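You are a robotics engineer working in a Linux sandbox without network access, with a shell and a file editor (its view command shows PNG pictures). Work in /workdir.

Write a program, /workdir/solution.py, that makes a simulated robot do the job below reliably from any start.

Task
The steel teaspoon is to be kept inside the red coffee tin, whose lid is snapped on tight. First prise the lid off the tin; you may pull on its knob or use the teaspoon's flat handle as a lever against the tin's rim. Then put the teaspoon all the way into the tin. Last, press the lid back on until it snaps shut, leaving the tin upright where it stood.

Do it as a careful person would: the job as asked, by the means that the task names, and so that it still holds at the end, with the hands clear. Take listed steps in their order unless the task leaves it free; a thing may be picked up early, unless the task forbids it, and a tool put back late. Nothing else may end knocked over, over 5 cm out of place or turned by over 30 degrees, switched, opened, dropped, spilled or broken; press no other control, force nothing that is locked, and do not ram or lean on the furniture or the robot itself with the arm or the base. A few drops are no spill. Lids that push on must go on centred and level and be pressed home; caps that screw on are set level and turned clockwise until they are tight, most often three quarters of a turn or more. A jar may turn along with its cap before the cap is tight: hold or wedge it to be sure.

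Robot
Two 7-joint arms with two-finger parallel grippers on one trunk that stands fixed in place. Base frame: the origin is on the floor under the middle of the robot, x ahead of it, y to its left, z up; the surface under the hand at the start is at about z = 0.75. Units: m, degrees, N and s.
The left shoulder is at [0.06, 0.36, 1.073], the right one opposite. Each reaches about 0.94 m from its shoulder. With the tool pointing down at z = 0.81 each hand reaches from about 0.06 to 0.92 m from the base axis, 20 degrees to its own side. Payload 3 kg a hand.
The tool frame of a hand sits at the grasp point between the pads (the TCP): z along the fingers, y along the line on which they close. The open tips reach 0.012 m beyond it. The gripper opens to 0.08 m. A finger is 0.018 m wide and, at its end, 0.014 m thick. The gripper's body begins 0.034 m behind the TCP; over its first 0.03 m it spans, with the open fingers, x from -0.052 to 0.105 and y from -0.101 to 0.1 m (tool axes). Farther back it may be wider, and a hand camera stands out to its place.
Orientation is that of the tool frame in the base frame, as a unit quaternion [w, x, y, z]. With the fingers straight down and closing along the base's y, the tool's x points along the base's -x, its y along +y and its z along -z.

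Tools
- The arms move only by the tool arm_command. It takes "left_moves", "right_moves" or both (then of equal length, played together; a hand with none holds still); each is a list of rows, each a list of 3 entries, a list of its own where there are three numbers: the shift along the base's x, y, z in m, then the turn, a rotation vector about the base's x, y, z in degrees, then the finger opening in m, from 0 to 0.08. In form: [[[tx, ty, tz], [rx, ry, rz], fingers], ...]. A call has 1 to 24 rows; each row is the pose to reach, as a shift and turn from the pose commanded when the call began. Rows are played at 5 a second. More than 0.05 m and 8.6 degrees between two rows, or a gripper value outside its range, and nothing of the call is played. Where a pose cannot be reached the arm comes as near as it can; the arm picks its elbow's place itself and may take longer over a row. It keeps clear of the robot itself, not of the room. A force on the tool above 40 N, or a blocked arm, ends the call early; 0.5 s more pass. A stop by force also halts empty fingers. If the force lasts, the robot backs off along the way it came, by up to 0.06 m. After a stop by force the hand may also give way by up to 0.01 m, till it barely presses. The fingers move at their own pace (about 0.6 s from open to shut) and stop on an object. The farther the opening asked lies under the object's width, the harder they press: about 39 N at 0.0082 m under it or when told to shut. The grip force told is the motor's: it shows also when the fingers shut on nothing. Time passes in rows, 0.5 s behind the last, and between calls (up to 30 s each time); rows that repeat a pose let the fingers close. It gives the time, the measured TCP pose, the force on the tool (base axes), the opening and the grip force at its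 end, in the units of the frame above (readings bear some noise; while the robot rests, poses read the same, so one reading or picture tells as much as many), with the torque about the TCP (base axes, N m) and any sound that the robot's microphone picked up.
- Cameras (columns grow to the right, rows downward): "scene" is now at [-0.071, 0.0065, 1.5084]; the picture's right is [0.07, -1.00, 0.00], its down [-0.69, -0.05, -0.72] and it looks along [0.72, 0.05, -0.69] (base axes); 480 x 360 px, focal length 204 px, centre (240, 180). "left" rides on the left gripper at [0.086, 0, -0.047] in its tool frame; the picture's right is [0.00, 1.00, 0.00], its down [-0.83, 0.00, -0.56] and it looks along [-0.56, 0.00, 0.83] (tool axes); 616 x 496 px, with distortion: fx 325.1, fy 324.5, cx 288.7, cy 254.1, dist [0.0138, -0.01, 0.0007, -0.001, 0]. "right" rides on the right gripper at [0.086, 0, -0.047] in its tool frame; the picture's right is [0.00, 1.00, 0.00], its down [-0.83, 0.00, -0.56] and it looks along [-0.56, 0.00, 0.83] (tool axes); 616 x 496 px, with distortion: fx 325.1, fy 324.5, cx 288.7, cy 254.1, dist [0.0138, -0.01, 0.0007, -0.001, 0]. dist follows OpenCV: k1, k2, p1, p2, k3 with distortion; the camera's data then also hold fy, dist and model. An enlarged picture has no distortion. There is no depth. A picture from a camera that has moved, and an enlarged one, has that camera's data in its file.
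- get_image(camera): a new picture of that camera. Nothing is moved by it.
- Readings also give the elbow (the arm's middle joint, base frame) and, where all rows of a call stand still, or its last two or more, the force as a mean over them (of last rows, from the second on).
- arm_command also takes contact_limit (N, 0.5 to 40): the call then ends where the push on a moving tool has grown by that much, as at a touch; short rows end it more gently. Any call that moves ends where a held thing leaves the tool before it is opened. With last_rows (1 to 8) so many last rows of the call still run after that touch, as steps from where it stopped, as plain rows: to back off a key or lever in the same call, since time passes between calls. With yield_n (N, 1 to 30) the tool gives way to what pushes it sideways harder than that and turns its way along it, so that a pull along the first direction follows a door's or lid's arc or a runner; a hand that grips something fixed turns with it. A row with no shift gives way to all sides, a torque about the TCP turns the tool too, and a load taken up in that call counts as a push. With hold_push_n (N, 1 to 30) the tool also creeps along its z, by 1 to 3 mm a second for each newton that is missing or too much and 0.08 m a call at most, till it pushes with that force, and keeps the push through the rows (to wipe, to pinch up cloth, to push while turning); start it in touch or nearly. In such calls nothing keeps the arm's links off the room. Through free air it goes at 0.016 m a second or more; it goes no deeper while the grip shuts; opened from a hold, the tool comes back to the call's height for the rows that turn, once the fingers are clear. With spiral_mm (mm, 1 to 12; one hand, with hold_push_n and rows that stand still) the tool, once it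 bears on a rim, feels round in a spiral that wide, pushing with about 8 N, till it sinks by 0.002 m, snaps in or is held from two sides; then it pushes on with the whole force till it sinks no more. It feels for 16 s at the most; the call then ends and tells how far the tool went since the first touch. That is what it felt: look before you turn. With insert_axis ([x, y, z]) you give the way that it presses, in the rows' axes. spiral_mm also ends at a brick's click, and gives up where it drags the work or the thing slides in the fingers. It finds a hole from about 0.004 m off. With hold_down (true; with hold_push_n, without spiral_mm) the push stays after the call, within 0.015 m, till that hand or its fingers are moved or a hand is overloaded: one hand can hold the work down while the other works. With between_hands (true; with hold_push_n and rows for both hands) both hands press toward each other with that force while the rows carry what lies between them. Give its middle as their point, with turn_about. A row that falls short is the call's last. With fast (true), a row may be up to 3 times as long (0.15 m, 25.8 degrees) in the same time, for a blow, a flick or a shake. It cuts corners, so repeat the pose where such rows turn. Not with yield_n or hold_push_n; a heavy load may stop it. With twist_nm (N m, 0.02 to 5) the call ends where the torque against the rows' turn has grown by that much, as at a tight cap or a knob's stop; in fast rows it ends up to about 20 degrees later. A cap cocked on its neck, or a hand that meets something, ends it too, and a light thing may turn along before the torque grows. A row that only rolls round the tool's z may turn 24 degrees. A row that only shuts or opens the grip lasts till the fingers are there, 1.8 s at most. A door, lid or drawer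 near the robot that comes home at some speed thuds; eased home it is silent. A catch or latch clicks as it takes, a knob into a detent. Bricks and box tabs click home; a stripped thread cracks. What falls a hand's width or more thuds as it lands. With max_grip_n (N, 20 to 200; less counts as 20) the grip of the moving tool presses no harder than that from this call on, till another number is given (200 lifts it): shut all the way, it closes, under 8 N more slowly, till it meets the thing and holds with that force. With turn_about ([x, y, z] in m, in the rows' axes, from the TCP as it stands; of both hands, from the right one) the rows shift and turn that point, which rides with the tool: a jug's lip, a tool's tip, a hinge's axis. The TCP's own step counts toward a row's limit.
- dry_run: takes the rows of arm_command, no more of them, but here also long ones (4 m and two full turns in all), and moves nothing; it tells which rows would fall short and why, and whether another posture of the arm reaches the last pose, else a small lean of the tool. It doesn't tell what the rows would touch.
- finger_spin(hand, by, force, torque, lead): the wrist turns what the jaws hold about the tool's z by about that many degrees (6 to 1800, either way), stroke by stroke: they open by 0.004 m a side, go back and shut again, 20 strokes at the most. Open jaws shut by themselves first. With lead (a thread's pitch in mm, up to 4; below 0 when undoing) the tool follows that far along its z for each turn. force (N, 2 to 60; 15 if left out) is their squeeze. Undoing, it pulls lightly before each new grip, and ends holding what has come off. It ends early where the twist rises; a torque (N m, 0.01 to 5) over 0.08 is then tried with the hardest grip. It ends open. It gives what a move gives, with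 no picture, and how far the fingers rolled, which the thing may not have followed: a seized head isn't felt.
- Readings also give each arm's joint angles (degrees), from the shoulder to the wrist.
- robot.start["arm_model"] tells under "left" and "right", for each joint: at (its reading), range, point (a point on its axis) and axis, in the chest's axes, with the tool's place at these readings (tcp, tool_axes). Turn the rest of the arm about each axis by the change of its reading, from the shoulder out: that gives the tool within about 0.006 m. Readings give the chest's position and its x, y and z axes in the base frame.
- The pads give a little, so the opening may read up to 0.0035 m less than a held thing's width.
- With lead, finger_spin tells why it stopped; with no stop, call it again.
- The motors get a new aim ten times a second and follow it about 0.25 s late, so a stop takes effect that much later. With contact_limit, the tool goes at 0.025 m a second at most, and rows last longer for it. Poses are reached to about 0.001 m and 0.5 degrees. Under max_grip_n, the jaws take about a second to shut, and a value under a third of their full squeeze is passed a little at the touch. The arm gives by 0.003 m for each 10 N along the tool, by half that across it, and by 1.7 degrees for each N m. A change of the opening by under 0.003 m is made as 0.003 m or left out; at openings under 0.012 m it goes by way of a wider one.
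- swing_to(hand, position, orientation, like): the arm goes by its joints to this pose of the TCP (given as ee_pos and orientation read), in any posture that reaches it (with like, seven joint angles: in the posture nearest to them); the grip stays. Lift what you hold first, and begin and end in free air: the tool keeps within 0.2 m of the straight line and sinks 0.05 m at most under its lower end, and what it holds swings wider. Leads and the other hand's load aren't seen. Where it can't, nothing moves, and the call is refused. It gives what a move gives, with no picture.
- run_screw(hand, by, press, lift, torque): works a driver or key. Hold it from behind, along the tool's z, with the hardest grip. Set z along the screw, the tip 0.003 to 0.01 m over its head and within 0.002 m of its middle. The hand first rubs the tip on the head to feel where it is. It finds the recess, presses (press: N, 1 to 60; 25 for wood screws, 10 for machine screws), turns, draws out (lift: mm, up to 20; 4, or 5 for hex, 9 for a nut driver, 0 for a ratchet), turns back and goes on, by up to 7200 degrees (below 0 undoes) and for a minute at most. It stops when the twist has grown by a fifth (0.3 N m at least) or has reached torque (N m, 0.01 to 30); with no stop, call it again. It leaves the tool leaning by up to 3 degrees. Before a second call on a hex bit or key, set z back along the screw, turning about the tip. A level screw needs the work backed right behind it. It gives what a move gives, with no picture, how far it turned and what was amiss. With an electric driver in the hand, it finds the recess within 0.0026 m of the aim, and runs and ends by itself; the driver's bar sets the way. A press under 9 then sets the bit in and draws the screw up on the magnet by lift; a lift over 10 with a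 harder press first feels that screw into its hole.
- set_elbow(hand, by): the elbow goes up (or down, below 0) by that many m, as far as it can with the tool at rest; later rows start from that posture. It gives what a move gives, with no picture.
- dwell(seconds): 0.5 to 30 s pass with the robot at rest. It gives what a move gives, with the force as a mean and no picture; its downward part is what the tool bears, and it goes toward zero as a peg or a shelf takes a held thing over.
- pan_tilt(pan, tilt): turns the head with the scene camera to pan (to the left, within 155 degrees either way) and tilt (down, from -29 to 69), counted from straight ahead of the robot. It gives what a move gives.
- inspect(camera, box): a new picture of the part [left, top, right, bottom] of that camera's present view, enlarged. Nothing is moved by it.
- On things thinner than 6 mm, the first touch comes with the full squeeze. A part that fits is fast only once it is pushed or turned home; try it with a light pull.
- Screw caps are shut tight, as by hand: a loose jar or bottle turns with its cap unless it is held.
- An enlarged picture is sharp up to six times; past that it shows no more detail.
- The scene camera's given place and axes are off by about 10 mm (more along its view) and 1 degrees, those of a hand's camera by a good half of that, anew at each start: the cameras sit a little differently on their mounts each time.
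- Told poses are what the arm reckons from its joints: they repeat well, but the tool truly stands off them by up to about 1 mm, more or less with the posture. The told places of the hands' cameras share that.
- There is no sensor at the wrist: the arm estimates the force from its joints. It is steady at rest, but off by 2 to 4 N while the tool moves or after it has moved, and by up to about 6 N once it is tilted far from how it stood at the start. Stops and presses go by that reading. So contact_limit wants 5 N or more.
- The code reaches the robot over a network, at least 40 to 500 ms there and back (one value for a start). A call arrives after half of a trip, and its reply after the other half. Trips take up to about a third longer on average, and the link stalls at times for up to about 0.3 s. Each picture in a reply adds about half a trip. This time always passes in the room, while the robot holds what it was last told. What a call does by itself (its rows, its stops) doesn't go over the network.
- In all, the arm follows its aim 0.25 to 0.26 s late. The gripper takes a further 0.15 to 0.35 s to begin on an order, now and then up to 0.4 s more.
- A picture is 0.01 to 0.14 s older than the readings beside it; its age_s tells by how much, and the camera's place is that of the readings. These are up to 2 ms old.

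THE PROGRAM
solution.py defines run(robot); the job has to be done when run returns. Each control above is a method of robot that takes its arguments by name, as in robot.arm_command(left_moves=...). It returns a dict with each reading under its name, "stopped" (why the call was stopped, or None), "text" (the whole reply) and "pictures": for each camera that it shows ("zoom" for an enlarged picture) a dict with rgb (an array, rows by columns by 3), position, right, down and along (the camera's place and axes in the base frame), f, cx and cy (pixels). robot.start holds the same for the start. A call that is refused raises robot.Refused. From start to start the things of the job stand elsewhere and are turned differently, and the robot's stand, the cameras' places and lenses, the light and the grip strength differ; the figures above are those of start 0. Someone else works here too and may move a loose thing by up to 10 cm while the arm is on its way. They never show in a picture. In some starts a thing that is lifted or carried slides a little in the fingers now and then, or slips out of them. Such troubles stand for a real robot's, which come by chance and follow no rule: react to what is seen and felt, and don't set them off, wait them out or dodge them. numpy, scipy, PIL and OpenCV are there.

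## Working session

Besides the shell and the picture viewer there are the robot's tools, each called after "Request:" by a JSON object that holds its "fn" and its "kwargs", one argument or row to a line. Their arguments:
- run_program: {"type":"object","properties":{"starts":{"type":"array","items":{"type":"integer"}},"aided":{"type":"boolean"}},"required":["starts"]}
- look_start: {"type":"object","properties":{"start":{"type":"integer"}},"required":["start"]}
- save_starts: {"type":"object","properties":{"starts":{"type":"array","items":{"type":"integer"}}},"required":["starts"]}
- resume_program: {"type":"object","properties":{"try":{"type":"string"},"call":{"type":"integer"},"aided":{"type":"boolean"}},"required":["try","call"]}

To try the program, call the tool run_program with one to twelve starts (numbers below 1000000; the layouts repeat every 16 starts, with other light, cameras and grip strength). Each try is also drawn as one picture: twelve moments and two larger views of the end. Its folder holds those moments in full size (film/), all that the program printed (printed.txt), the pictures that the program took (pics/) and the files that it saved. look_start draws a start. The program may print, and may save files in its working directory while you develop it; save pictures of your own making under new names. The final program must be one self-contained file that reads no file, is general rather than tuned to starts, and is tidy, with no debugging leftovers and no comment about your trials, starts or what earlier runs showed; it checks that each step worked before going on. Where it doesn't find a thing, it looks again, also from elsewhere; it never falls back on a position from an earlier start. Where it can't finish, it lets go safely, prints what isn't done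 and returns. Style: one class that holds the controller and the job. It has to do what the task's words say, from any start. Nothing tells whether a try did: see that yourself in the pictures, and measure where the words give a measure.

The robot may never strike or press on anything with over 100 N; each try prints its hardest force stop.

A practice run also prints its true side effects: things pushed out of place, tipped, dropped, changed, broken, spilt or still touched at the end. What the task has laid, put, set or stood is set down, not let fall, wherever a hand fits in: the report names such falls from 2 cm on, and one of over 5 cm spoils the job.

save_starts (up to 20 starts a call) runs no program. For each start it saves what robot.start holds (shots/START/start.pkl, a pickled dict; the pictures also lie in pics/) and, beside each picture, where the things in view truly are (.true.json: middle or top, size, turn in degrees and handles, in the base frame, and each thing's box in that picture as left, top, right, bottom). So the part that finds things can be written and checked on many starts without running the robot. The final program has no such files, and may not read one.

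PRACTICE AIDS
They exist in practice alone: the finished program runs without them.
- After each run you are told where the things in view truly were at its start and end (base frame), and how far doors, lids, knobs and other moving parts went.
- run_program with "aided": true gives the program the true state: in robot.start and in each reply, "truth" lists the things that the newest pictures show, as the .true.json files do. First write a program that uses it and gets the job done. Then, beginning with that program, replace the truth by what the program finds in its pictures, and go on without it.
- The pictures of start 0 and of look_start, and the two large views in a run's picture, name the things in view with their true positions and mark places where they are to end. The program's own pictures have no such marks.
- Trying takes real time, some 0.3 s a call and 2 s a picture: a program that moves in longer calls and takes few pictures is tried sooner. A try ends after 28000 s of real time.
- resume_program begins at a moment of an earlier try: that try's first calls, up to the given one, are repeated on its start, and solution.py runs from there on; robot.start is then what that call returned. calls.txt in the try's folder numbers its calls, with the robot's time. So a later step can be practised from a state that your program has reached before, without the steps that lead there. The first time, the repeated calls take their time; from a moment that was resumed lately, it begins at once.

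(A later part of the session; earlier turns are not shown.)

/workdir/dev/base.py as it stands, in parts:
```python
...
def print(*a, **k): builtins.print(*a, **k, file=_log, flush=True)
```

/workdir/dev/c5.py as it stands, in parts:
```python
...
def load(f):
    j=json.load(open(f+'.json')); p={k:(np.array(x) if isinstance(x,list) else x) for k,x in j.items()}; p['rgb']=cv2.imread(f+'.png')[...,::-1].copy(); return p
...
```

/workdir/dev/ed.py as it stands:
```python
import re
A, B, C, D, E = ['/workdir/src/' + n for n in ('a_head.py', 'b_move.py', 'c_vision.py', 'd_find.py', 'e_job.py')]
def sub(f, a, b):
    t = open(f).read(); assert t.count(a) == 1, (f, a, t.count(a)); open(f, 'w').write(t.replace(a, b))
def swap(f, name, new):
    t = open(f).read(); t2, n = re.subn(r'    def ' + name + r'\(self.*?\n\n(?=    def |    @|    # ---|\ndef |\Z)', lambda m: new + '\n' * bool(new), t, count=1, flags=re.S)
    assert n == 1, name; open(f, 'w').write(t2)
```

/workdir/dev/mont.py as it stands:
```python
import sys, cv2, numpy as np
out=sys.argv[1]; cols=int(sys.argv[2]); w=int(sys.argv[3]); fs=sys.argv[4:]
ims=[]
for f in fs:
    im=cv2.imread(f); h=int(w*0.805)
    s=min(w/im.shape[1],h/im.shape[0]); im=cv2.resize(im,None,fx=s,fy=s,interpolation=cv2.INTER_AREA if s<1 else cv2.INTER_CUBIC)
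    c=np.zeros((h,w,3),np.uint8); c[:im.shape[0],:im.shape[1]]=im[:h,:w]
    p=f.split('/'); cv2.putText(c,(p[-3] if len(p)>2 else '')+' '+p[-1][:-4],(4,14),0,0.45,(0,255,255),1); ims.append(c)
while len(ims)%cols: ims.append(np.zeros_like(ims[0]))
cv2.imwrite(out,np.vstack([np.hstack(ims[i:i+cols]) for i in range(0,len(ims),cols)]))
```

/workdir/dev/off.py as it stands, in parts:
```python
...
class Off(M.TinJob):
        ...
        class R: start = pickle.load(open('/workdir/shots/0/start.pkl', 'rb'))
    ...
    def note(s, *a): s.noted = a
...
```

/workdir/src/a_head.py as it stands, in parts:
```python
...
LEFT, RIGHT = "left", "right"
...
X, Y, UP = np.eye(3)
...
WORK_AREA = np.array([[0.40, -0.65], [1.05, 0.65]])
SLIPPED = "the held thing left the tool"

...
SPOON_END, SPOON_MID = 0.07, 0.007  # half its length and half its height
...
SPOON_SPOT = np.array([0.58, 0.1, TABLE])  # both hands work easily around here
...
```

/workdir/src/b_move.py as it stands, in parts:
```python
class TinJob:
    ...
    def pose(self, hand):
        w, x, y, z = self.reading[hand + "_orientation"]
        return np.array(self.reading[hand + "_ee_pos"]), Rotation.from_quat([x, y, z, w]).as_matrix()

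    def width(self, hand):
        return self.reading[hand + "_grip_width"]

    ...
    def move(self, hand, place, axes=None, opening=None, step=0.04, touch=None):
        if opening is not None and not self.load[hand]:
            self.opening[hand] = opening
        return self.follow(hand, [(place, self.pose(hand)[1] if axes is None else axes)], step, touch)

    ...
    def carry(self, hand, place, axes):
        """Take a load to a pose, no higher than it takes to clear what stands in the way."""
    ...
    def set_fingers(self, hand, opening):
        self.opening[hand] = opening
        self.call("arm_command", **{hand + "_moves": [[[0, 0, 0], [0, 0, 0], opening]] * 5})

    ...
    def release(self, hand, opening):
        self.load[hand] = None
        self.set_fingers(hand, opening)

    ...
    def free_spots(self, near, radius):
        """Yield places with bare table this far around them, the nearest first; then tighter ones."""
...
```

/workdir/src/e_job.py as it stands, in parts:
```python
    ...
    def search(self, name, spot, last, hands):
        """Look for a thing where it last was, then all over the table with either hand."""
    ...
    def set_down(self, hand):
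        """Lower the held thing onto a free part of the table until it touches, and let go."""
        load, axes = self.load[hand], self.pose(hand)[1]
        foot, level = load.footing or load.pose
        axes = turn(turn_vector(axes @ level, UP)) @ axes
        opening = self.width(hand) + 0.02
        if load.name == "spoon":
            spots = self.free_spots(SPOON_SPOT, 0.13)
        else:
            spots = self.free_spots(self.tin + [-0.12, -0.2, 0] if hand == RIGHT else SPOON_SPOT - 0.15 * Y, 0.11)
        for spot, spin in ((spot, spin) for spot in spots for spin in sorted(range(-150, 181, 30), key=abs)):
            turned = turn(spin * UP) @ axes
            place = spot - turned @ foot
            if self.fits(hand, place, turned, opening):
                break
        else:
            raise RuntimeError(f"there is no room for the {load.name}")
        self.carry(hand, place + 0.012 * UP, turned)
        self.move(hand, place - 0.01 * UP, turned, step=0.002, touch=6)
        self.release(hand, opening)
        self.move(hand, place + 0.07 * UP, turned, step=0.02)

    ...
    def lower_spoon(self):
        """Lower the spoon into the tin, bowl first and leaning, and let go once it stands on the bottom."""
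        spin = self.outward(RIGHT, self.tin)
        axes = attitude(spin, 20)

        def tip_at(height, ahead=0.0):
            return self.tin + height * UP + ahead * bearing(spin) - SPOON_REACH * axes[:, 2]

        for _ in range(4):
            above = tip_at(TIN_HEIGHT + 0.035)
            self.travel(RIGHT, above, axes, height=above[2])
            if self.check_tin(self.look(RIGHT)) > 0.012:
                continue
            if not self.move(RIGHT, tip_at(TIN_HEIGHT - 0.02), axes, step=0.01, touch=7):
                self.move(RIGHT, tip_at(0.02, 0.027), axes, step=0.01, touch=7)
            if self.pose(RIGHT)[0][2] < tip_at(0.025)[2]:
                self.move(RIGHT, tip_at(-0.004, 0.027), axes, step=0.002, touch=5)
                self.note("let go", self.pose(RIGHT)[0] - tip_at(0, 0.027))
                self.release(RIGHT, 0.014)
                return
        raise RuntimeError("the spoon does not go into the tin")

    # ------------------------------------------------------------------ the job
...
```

Request:
{"fn": "resume_program", "kwargs": {
  "try": "021_start38",
  "call": 32,
  "aided": true
}}

```text
start 38: the program ran to its end; ended at 54 s after 1 calls; force stops 0; side effects: teaspoon is still touched; picture: runs/023_start38/film.png
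truly, at the start (base frame, m): red coffee tin middle [0.821, -0.022, 0.817], turned 67.0 degrees; teaspoon middle [0.544, 0.136, 0.757], turned 51.0 degrees; coffee tin lid middle [0.821, -0.022, 0.893], turned 67.0 degrees
truly, at the end (base frame, m): red coffee tin middle [0.821, -0.022, 0.817], turned 67.0 degrees; teaspoon middle [0.544, 0.136, 0.807], turned 50.0 degrees; coffee tin lid middle [0.709, -0.205, 0.772], turned 62.0 degrees; mug middle [0.85, 0.4, 0.797], turned -160.0 degrees
truly, parts that move: gas knob turns from 0 (shut) to 120 (open) degrees: 0 at the start, 0 to 0 on the way, 0 at the end; igniter button slides from 0 (shut) to 4 (open) mm: -0 at the start, -0 to -0 on the way, -0 at the end
left [([0.544, 0.136, 0.807], 50.0, 1)] [0.5456, 0.1384, 0.8128] [0.4811, -0.3598, 1.1223] 0.0047
```

Request:
{"fn": "resume_program", "kwargs": {
  "try": "021_start38",
  "call": 35,
  "aided": true
}}

```text
start 38: the program ran to its end; ended at 62 s after 1 calls; force stops 0; side effects: teaspoon is still touched; picture: runs/024_start38/film.png
truly, at the start (base frame, m): red coffee tin middle [0.821, -0.022, 0.817], turned 67.0 degrees; teaspoon middle [0.544, 0.136, 0.757], turned 51.0 degrees; coffee tin lid middle [0.821, -0.022, 0.893], turned 67.0 degrees
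truly, at the end (base frame, m): red coffee tin middle [0.821, -0.022, 0.817], turned 67.0 degrees; teaspoon middle [0.58, 0.087, 0.84], turned -103.0 degrees; coffee tin lid middle [0.709, -0.205, 0.772], turned 62.0 degrees
left [([0.58, 0.087, 0.84], -103.0, 93)] [0.5803, 0.1007, 0.8505] [0.5801, 0.0048, 0.9236] 0.0052
```

Request:
{"fn": "resume_program", "kwargs": {
  "try": "021_start38",
  "call": 33,
  "aided": true
}}

```text
start 38: the program ran to its end; ended at 57 s after 1 calls; force stops 0; side effects: none; picture: runs/025_start38/film.png
truly, at the start (base frame, m): red coffee tin middle [0.821, -0.022, 0.817], turned 67.0 degrees; teaspoon middle [0.544, 0.136, 0.757], turned 51.0 degrees; coffee tin lid middle [0.821, -0.022, 0.893], turned 67.0 degrees
truly, at the end (base frame, m): red coffee tin middle [0.821, -0.022, 0.817], turned 67.0 degrees; teaspoon middle [0.564, 0.067, 0.757], turned 75.0 degrees; coffee tin lid middle [0.709, -0.205, 0.772], turned 62.0 degrees; mug middle [0.85, 0.4, 0.797], turned -160.0 degrees
left [([0.564, 0.067, 0.757], 75.0, 0)] [0.5747, 0.1058, 0.8481] [0.4811, -0.3597, 1.1223] 0.0
```

```bash
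cd /workdir && sed -n 30,38p runs/021_start38/calls.txt; python3 dev/mont.py my/m.png 2 616 runs/023_start38/left.png runs/025_start38/left.png
```

```text
30 49.9 s get_image
31 52.4 s arm_command
32 53.9 s arm_command
33 57.3 s arm_command
34 60.2 s arm_command
35 62.1 s arm_command
36 63.8 s arm_command
37 66.1 s arm_command
38 68.4 s arm_command
```

View /workdir/my/m.png

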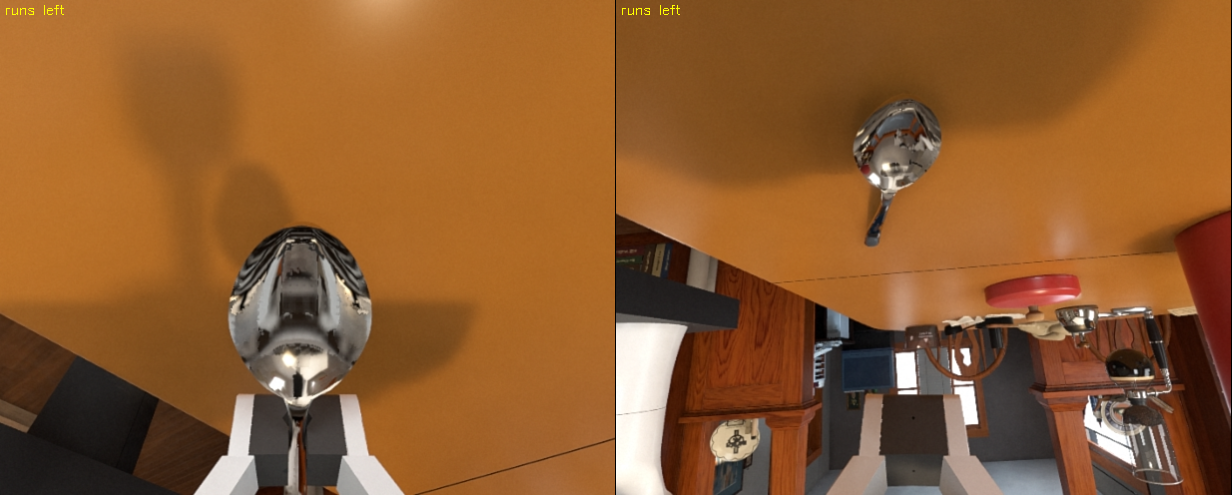

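```bash
cd /workdir && sed -n 131,137p runs/021_start38/calls.txt; cat > solution.py <<'EOF'
import cv2, numpy as np
def run(robot):
    def shot(n, rep):
        r = robot.get_image(camera='right'); cv2.imwrite(f'r{n}.png', r['pictures']['right']['rgb'][..., ::-1])
        t = r.get('truth'); t = t.get('things', t) if isinstance(t, dict) else t
        if isinstance(t, dict): t = [o for v in t.values() for o in (v['things'] if isinstance(v, dict) else v)]
        print(n, [(o['centre'], o['yaw'], o['tilt']) for o in t if o['name'] == 'teaspoon'], rep['right_ee_pos'], rep['right_grip_width'], rep['right_contact_force'], [l for l in rep['text'].split('\n') if 'heard' in l])
    shot(0, robot.start)
    shot(1, robot.arm_command(right_moves=[[[0, 0, 0], [0, 0, 0], 0.014]] * 5))
    for n in range(2, 6):
        shot(n, robot.arm_command(right_moves=[[[0, 0, 0.03], [0, 0, 0], 0.014]]))
EOF
```

```text
131 244.7 s arm_command
132 246.6 s arm_command
133 248.3 s arm_command
134 253.1 s arm_command
135 254.6 s arm_command
136 255.6 s arm_command
137 255.8 s get_image
```

Request:
{"fn": "resume_program", "kwargs": {
  "try": "021_start38",
  "call": 131,
  "aided": true
}}

```text
start 38: the program ran to its end; ended at 257 s after 11 calls; force stops 0; side effects: none; picture: runs/026_start38/film.png
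truly, at the start (base frame, m): red coffee tin middle [0.821, -0.022, 0.817], turned 67.0 degrees; teaspoon middle [0.544, 0.136, 0.757], turned 51.0 degrees; coffee tin lid middle [0.821, -0.022, 0.893], turned 67.0 degrees
truly, at the end (base frame, m): red coffee tin middle [0.821, -0.022, 0.817], turned 67.0 degrees; teaspoon middle [0.581, 0.047, 0.757], turned 100.0 degrees; coffee tin lid middle [0.709, -0.205, 0.772], turned 62.0 degrees
0 [([0.581, 0.047, 0.757], 100.0, 18)] [0.8058, -0.0286, 0.8666] 0.0 [0.6, -0.2, 1.4] []
1 [([0.581, 0.047, 0.757], 100.0, 18)] [0.8057, -0.0286, 0.8668] 0.014 [1.1, 0.8, 1.5] []
2 [([0.581, 0.047, 0.757], 100.0, 18)] [0.8056, -0.0286, 0.8973] 0.014 [-1.5, 0.7, 1.4] []
3 [([0.581, 0.047, 0.757], 100.0, 18)] [0.8056, -0.0285, 0.9273] 0.014 [-0.5, -0.3, 1.3] []
4 [([0.581, 0.047, 0.757], 100.0, 18)] [0.8052, -0.0283, 0.9575] 0.014 [-1.1, -0.7, 2.1] []
5 [([0.581, 0.047, 0.757], 100.0, 18)] [0.8052, -0.0281, 0.9874] 0.014 [0.1, -0.2, 2.1] []
```

Request:
{"fn": "resume_program", "kwargs": {
  "try": "012_start16",
  "call": 55,
  "aided": true
}}

```text
start 16: the program ran to its end; ended at 112 s after 11 calls; force stops 0; side effects: teaspoon is still touched; picture: runs/027_start16/film.png
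truly, at the start (base frame, m): red coffee tin middle [0.844, -0.033, 0.817], turned -160.0 degrees; teaspoon middle [0.803, 0.192, 0.757], turned 145.0 degrees
truly, at the end (base frame, m): red coffee tin middle [0.844, -0.033, 0.817], turned -160.0 degrees; teaspoon middle [0.839, -0.024, 0.939], turned 21.0 degrees; coffee tin lid middle [0.722, -0.239, 0.772], turned -160.0 degrees
truly, parts that move: gas knob turns from 0 (shut) to 120 (open) degrees: 0 at the start, 0 to 0 on the way, 0 at the end; igniter button slides from 0 (shut) to 4 (open) mm: -0 at the start, -0 to -0 on the way, -0 at the end
0 [([0.843, -0.028, 0.82], 24.0, 89)] [0.8267, -0.042, 0.8766] 0.002 [0.3, -1.6, 1.3] []
1 [([0.842, -0.024, 0.82], 16.0, 91)] [0.8263, -0.0412, 0.8768] 0.014 [-0.9, -1.4, 2.6] []
2 [([0.841, -0.024, 0.849], 18.0, 91)] [0.8261, -0.0411, 0.9057] 0.014 [-1.1, -1.3, 0.4] []
3 [([0.841, -0.024, 0.88], 18.0, 91)] [0.826, -0.0412, 0.9362] 0.014 [1.4, -2.6, 0.5] []
4 [([0.841, -0.024, 0.91], 18.0, 91)] [0.8263, -0.0413, 0.9666] 0.014 [-0.5, 0.2, -1.0] []
5 [([0.839, -0.024, 0.939], 20.0, 90)] [0.8261, -0.0412, 0.9955] 0.014 [-0.9, -0.6, 0.7] []
```

```bash
cd /workdir && python3 dev/mont.py my/m.png 3 500 runs/027_start16/r[0-5].png
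```

```text
(no output)
```

View /workdir/my/m.png

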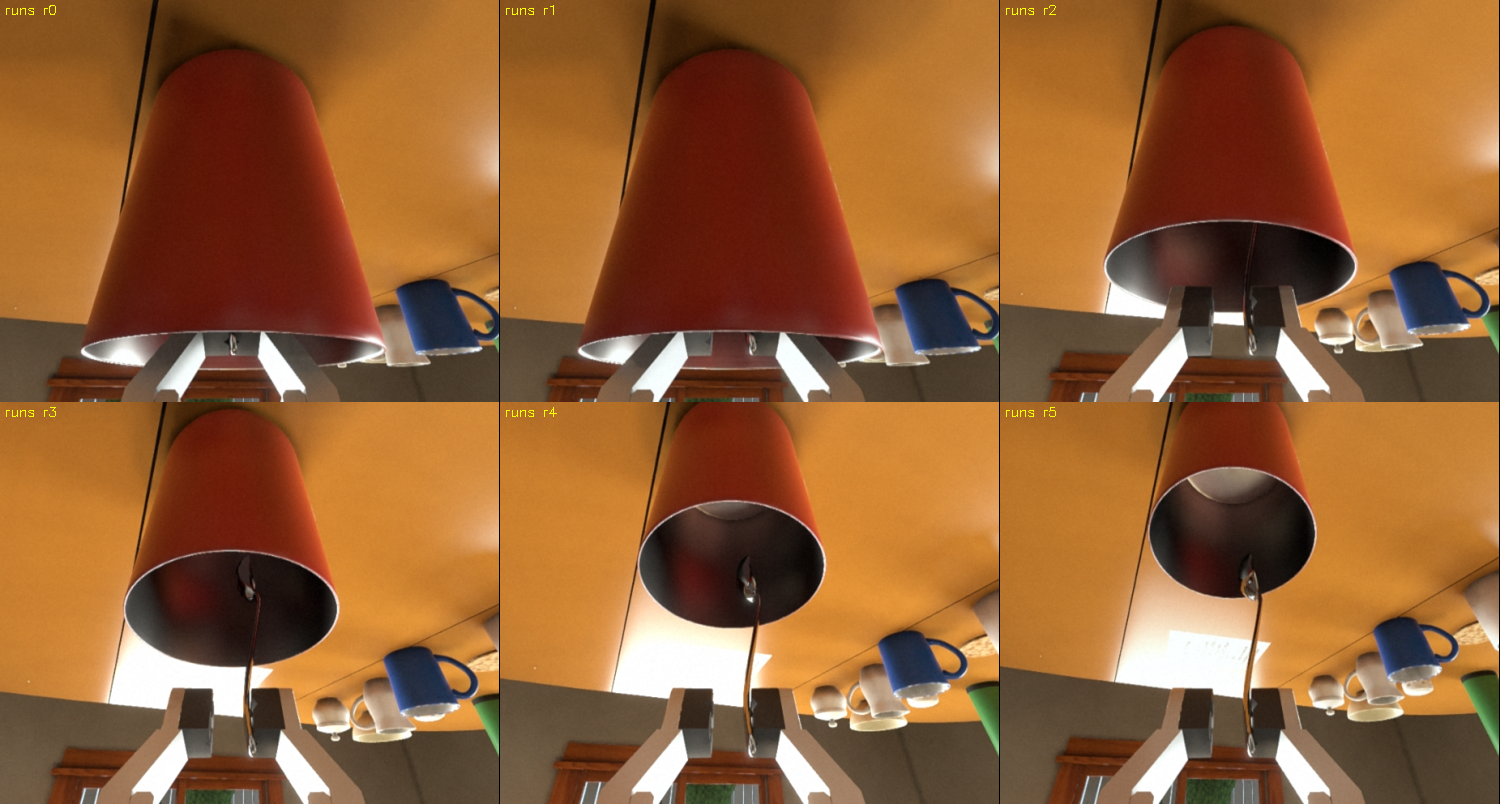

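```bash
cd /workdir && cat > solution.py <<'EOF'
import cv2, numpy as np
def run(robot):
    def shot(n, rep):
        r = robot.inspect(camera='right', box=[240, 340, 380, 450]); cv2.imwrite(f'r{n}.png', r['pictures']['zoom']['rgb'][..., ::-1])
        r = robot.get_image(camera='right')
        t = r.get('truth'); t = t.get('things', t) if isinstance(t, dict) else t
        if isinstance(t, dict): t = [o for v in t.values() for o in (v['things'] if isinstance(v, dict) else v)]
        print(n, [(o['centre'], o['yaw'], o['tilt']) for o in t if o['name'] == 'teaspoon'], rep['right_ee_pos'], rep['right_grip_width'], rep['right_contact_force'], [l for l in rep['text'].split('\n') if 'heard' in l])
    shot(0, robot.start)
    shot(1, robot.arm_command(right_moves=[[[0, 0, 0], [0, 0, 0], 0.014]] * 5))
    shot(2, robot.arm_command(right_moves=[[[0, 0, 0.02], [0, 0, 0], 0.014]]))
    shot(3, robot.arm_command(right_moves=[[[0, 0, 0], [0, 0, 0], 0.03]] * 5))
EOF
```

```text
(no output)
```

Request:
{"fn": "resume_program", "kwargs": {
  "try": "012_start16",
  "call": 55,
  "aided": true
}}

```text
start 16: the program ran to its end; ended at 110 s after 11 calls; force stops 0; side effects: teaspoon is still touched; picture: runs/028_start16/film.png
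truly, at the start (base frame, m): red coffee tin middle [0.844, -0.033, 0.817], turned -160.0 degrees; teaspoon middle [0.803, 0.192, 0.757], turned 145.0 degrees
truly, at the end (base frame, m): red coffee tin middle [0.844, -0.033, 0.817], turned -160.0 degrees; teaspoon middle [0.836, -0.016, 0.839], turned 21.0 degrees; coffee tin lid middle [0.722, -0.239, 0.772], turned -160.0 degrees
0 [([0.843, -0.028, 0.82], 24.0, 89)] [0.8267, -0.042, 0.8766] 0.002 [0.3, -1.6, 1.3] []
1 [([0.842, -0.024, 0.82], 16.0, 91)] [0.8263, -0.0412, 0.8768] 0.014 [-1.0, -3.4, 2.2] []
2 [([0.84, -0.024, 0.839], 18.0, 91)] [0.8255, -0.0415, 0.8952] 0.014 [0.0, -1.5, 0.5] []
3 [([0.836, -0.016, 0.839], 21.0, 90)] [0.8256, -0.0414, 0.8955] 0.03 [0.1, -1.1, 0.0] []
```

```bash
cd /workdir && python3 dev/mont.py my/m.png 2 616 runs/028_start16/r[0-3].png
```

```text
(no output)
```

View /workdir/my/m.png

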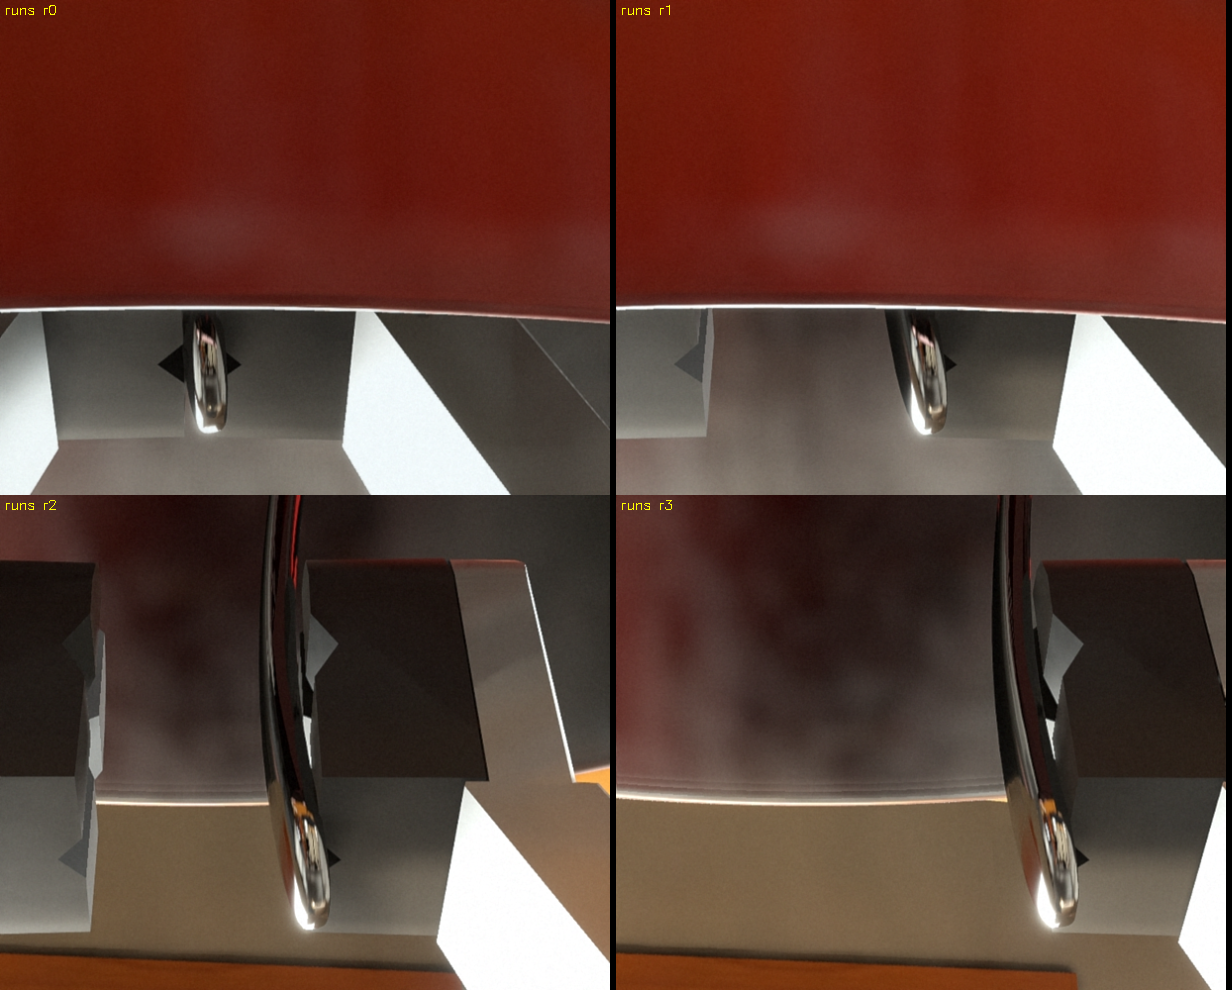

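```bash
cd /workdir && cat > dev/stuck.py <<'EOF'
import cv2, numpy as np
def run(robot):
    def shot(n, rep):
        r = robot.get_image(camera='right')
        t = r.get('truth'); t = t.get('things', t) if isinstance(t, dict) else t
        if isinstance(t, dict): t = [o for v in t.values() for o in (v['things'] if isinstance(v, dict) else v)]
        print(n, [(o['centre'], o['yaw'], o['tilt']) for o in t if o['name'] == 'teaspoon'], rep['right_ee_pos'], rep['right_grip_width'], rep['right_contact_force'], rep['stopped'], [l for l in rep['text'].split('\n') if 'heard' in l])
    go = lambda rows, **k: robot.arm_command(right_moves=rows, **k)
    shot('open', go([[[0, 0, 0], [0, 0, 0], 0.02]] * 5))
    for depth in (0.003, 0.006, 0.01):
        shot('down', go([[[0, 0, -depth * k / 4], [0, 0, 0], 0.02] for k in (1, 2, 3, 4)], contact_limit=8))
        shot('up', go([[[0, 0, depth + 0.01], [0, 0, 0], 0.02]]))
        go([[[0, 0, -0.01], [0, 0, 0], 0.02]])
EOF
cp dev/stuck.py solution.py
```

```text
(no output)
```

Request:
{"fn": "resume_program", "kwargs": {
  "try": "012_start16",
  "call": 55,
  "aided": true
}}

```text
start 16: the program ran to its end; ended at 117 s after 17 calls; force stops 0; side effects: none; picture: runs/029_start16/film.png
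truly, at the start (base frame, m): red coffee tin middle [0.844, -0.033, 0.817], turned -160.0 degrees; teaspoon middle [0.803, 0.192, 0.757], turned 145.0 degrees
truly, at the end (base frame, m): red coffee tin middle [0.844, -0.033, 0.817], turned -160.0 degrees; teaspoon middle [0.841, -0.028, 0.807], turned 33.0 degrees; coffee tin lid middle [0.722, -0.239, 0.772], turned -160.0 degrees
open [([0.841, -0.023, 0.82], 12.0, 93)] [0.8263, -0.0411, 0.877] 0.02 [-1.4, -2.0, 2.2] None []
down [([0.841, -0.023, 0.82], 12.0, 93)] [0.8261, -0.0408, 0.8767] 0.02 [-2.7, -2.5, 6.2] None []
up [([0.839, -0.022, 0.828], 17.0, 91)] [0.8257, -0.0412, 0.885] 0.02 [-0.4, -2.8, -0.2] None []
down [([0.841, -0.028, 0.807], 33.0, 55)] [0.8264, -0.0413, 0.8693] 0.02 [-0.7, -2.7, 1.3] None []
up [([0.841, -0.028, 0.807], 33.0, 55)] [0.8259, -0.0411, 0.885] 0.02 [0.1, -1.1, 0.2] None []
down [([0.841, -0.028, 0.807], 33.0, 55)] [0.8268, -0.0418, 0.8683] 0.02 [0.8, -0.7, 4.4] None []
up [([0.841, -0.028, 0.807], 33.0, 55)] [0.8262, -0.0414, 0.8858] 0.02 [1.0, -1.2, -0.6] None []
```

```bash
cd /workdir/dev && cat > e7.py <<'EOF'
from ed import *
sub(E, '''                self.release(RIGHT, 0.014)
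                return
        raise RuntimeError("the spoon does not go into the tin")
''', '''                if self.let_spoon_go():
                    return
        raise RuntimeError("the spoon does not go into the tin")

    def let_spoon_go(self):
        """Open, and push on a little to strip off a handle that clings to a pad. Tells whether it stayed behind."""
        load, (place, axes) = self.load[RIGHT], self.pose(RIGHT)
        self.release(RIGHT, 0.016)
        self.move(RIGHT, place + 0.009 * axes[:, 2], step=0.002, touch=15)
        self.move(RIGHT, place + 0.04 * UP, step=0.01)
        self.set_fingers(RIGHT, 0.0)
        if self.width(RIGHT) > EMPTY:
            self.note("CLINGS")
            self.load[RIGHT] = load
        return not self.load[RIGHT]
''')
for f in (B, E):
    t = open(f).read(); open(f, 'w').write(t.replace('0.0006', 'EMPTY'))
sub(A, 'SLIPPED = ', 'EMPTY = 0.0006  # fingers that shut farther than this hold nothing\nSLIPPED = ')
sub(E, '''        self.carry(hand, place + 0.012 * UP, turned)
        self.move(hand, place - 0.01 * UP, turned, step=0.002, touch=6)
''', '''        self.carry(hand, place + sag * UP, turned)
        self.move(hand, place - 0.01 * UP, turned, step=0.003, touch=6)
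''')
sub(E, '''        if load.name == "spoon":
            spots = self.free_spots(SPOON_SPOT, 0.13)
        else:
            spots = self.free_spots(self.tin + [-0.12, -0.2, 0] if hand == RIGHT else SPOON_SPOT - 0.15 * Y, 0.11)
''', '''        if load.name == "spoon":  # it may have swung round in the fingers and hang lower by that sag
            spots, sag = self.free_spots(SPOON_SPOT, 0.13), SPOON_END
        else:
            near = self.tin + [-0.12, -0.2, 0] if hand == RIGHT else SPOON_SPOT - 0.15 * Y
            spots, sag = self.free_spots(near, 0.11), 0.02
''')
EOF
python3 e7.py; cat > t17.py <<'EOF'
from off import *
for log in sorted(glob.glob(f'/workdir/runs/{sys.argv[1]}/log.txt')):
    t = open(log).read()
    for m in re.finditer(r'lower_spoon.*\n(?:.*#\d+ .*\n)*? *\. shot (\d+)', t):
        r = pickle.load(open(log[:-7] + f's{int(m[1]):03d}.pkl', 'rb')); R = r['read']; T = r['truth']['teaspoon']
        w, x, y, z = R['right_orientation']; A = Rot.from_quat([x, y, z, w]).as_matrix()
        lg = re.search(r'let go \[(.*)\]', t[m.end():])
        print(log.split('/')[-2], ((np.array(T['centre']) - R['right_ee_pos']) @ A * 1000).round(), R['right_grip_width'], lg and lg[1].split()[-1])
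EOF
python3 t17.py '0[12]*'
```

```text
011_start7 [ 0.  6. 59.] 0.0022 0.0048
012_start16 [-0.  7. 59.] 0.002 0.0055
012_start17 [ 9. 10. 72.] 0.0015 0.0191
012_start19 [-0.  5. 58.] 0.0023 0.0033
012_start21 [ 0.  4. 58.] 0.0021 0.0042
012_start22 [-0.  9. 62.] 0.002 0.007
012_start24 [-2.  0. 61.] 0.0086 0.001
013_start16 [ 1.  6. 58.] 0.0022 0.0046
014_start16 [-1.  6. 60.] 0.002 0.0046
014_start23 [ 1.  5. 57.] 0.0021 0.0038
014_start26 [-1.  6. 60.] 0.0022 0.0043
020_start30 [ 1.  5. 58.] 0.0021 0.0044
021_start25 [ 1.  7. 61.] 0.0021 0.0072
021_start27 [-0.  7. 61.] 0.002 0.0058
021_start28 [ 0.  4. 57.] 0.0024 0.0025
021_start29 [  2. -10.  64.] 0.002 0.0099
021_start31 [ 1.  4. 58.] 0.0022 0.0036
021_start33 [ 0.  8. 63.] 0.0022 0.0108
021_start34 [-0.  5. 60.] 0.0021 0.0057
021_start35 [ 0.  8. 62.] 0.0019 0.0069
021_start36 [ 2.  0. 61.] 0.0088 0.0082
021_start38 [ 1. -6. 61.] 0.0021 0.0063
```

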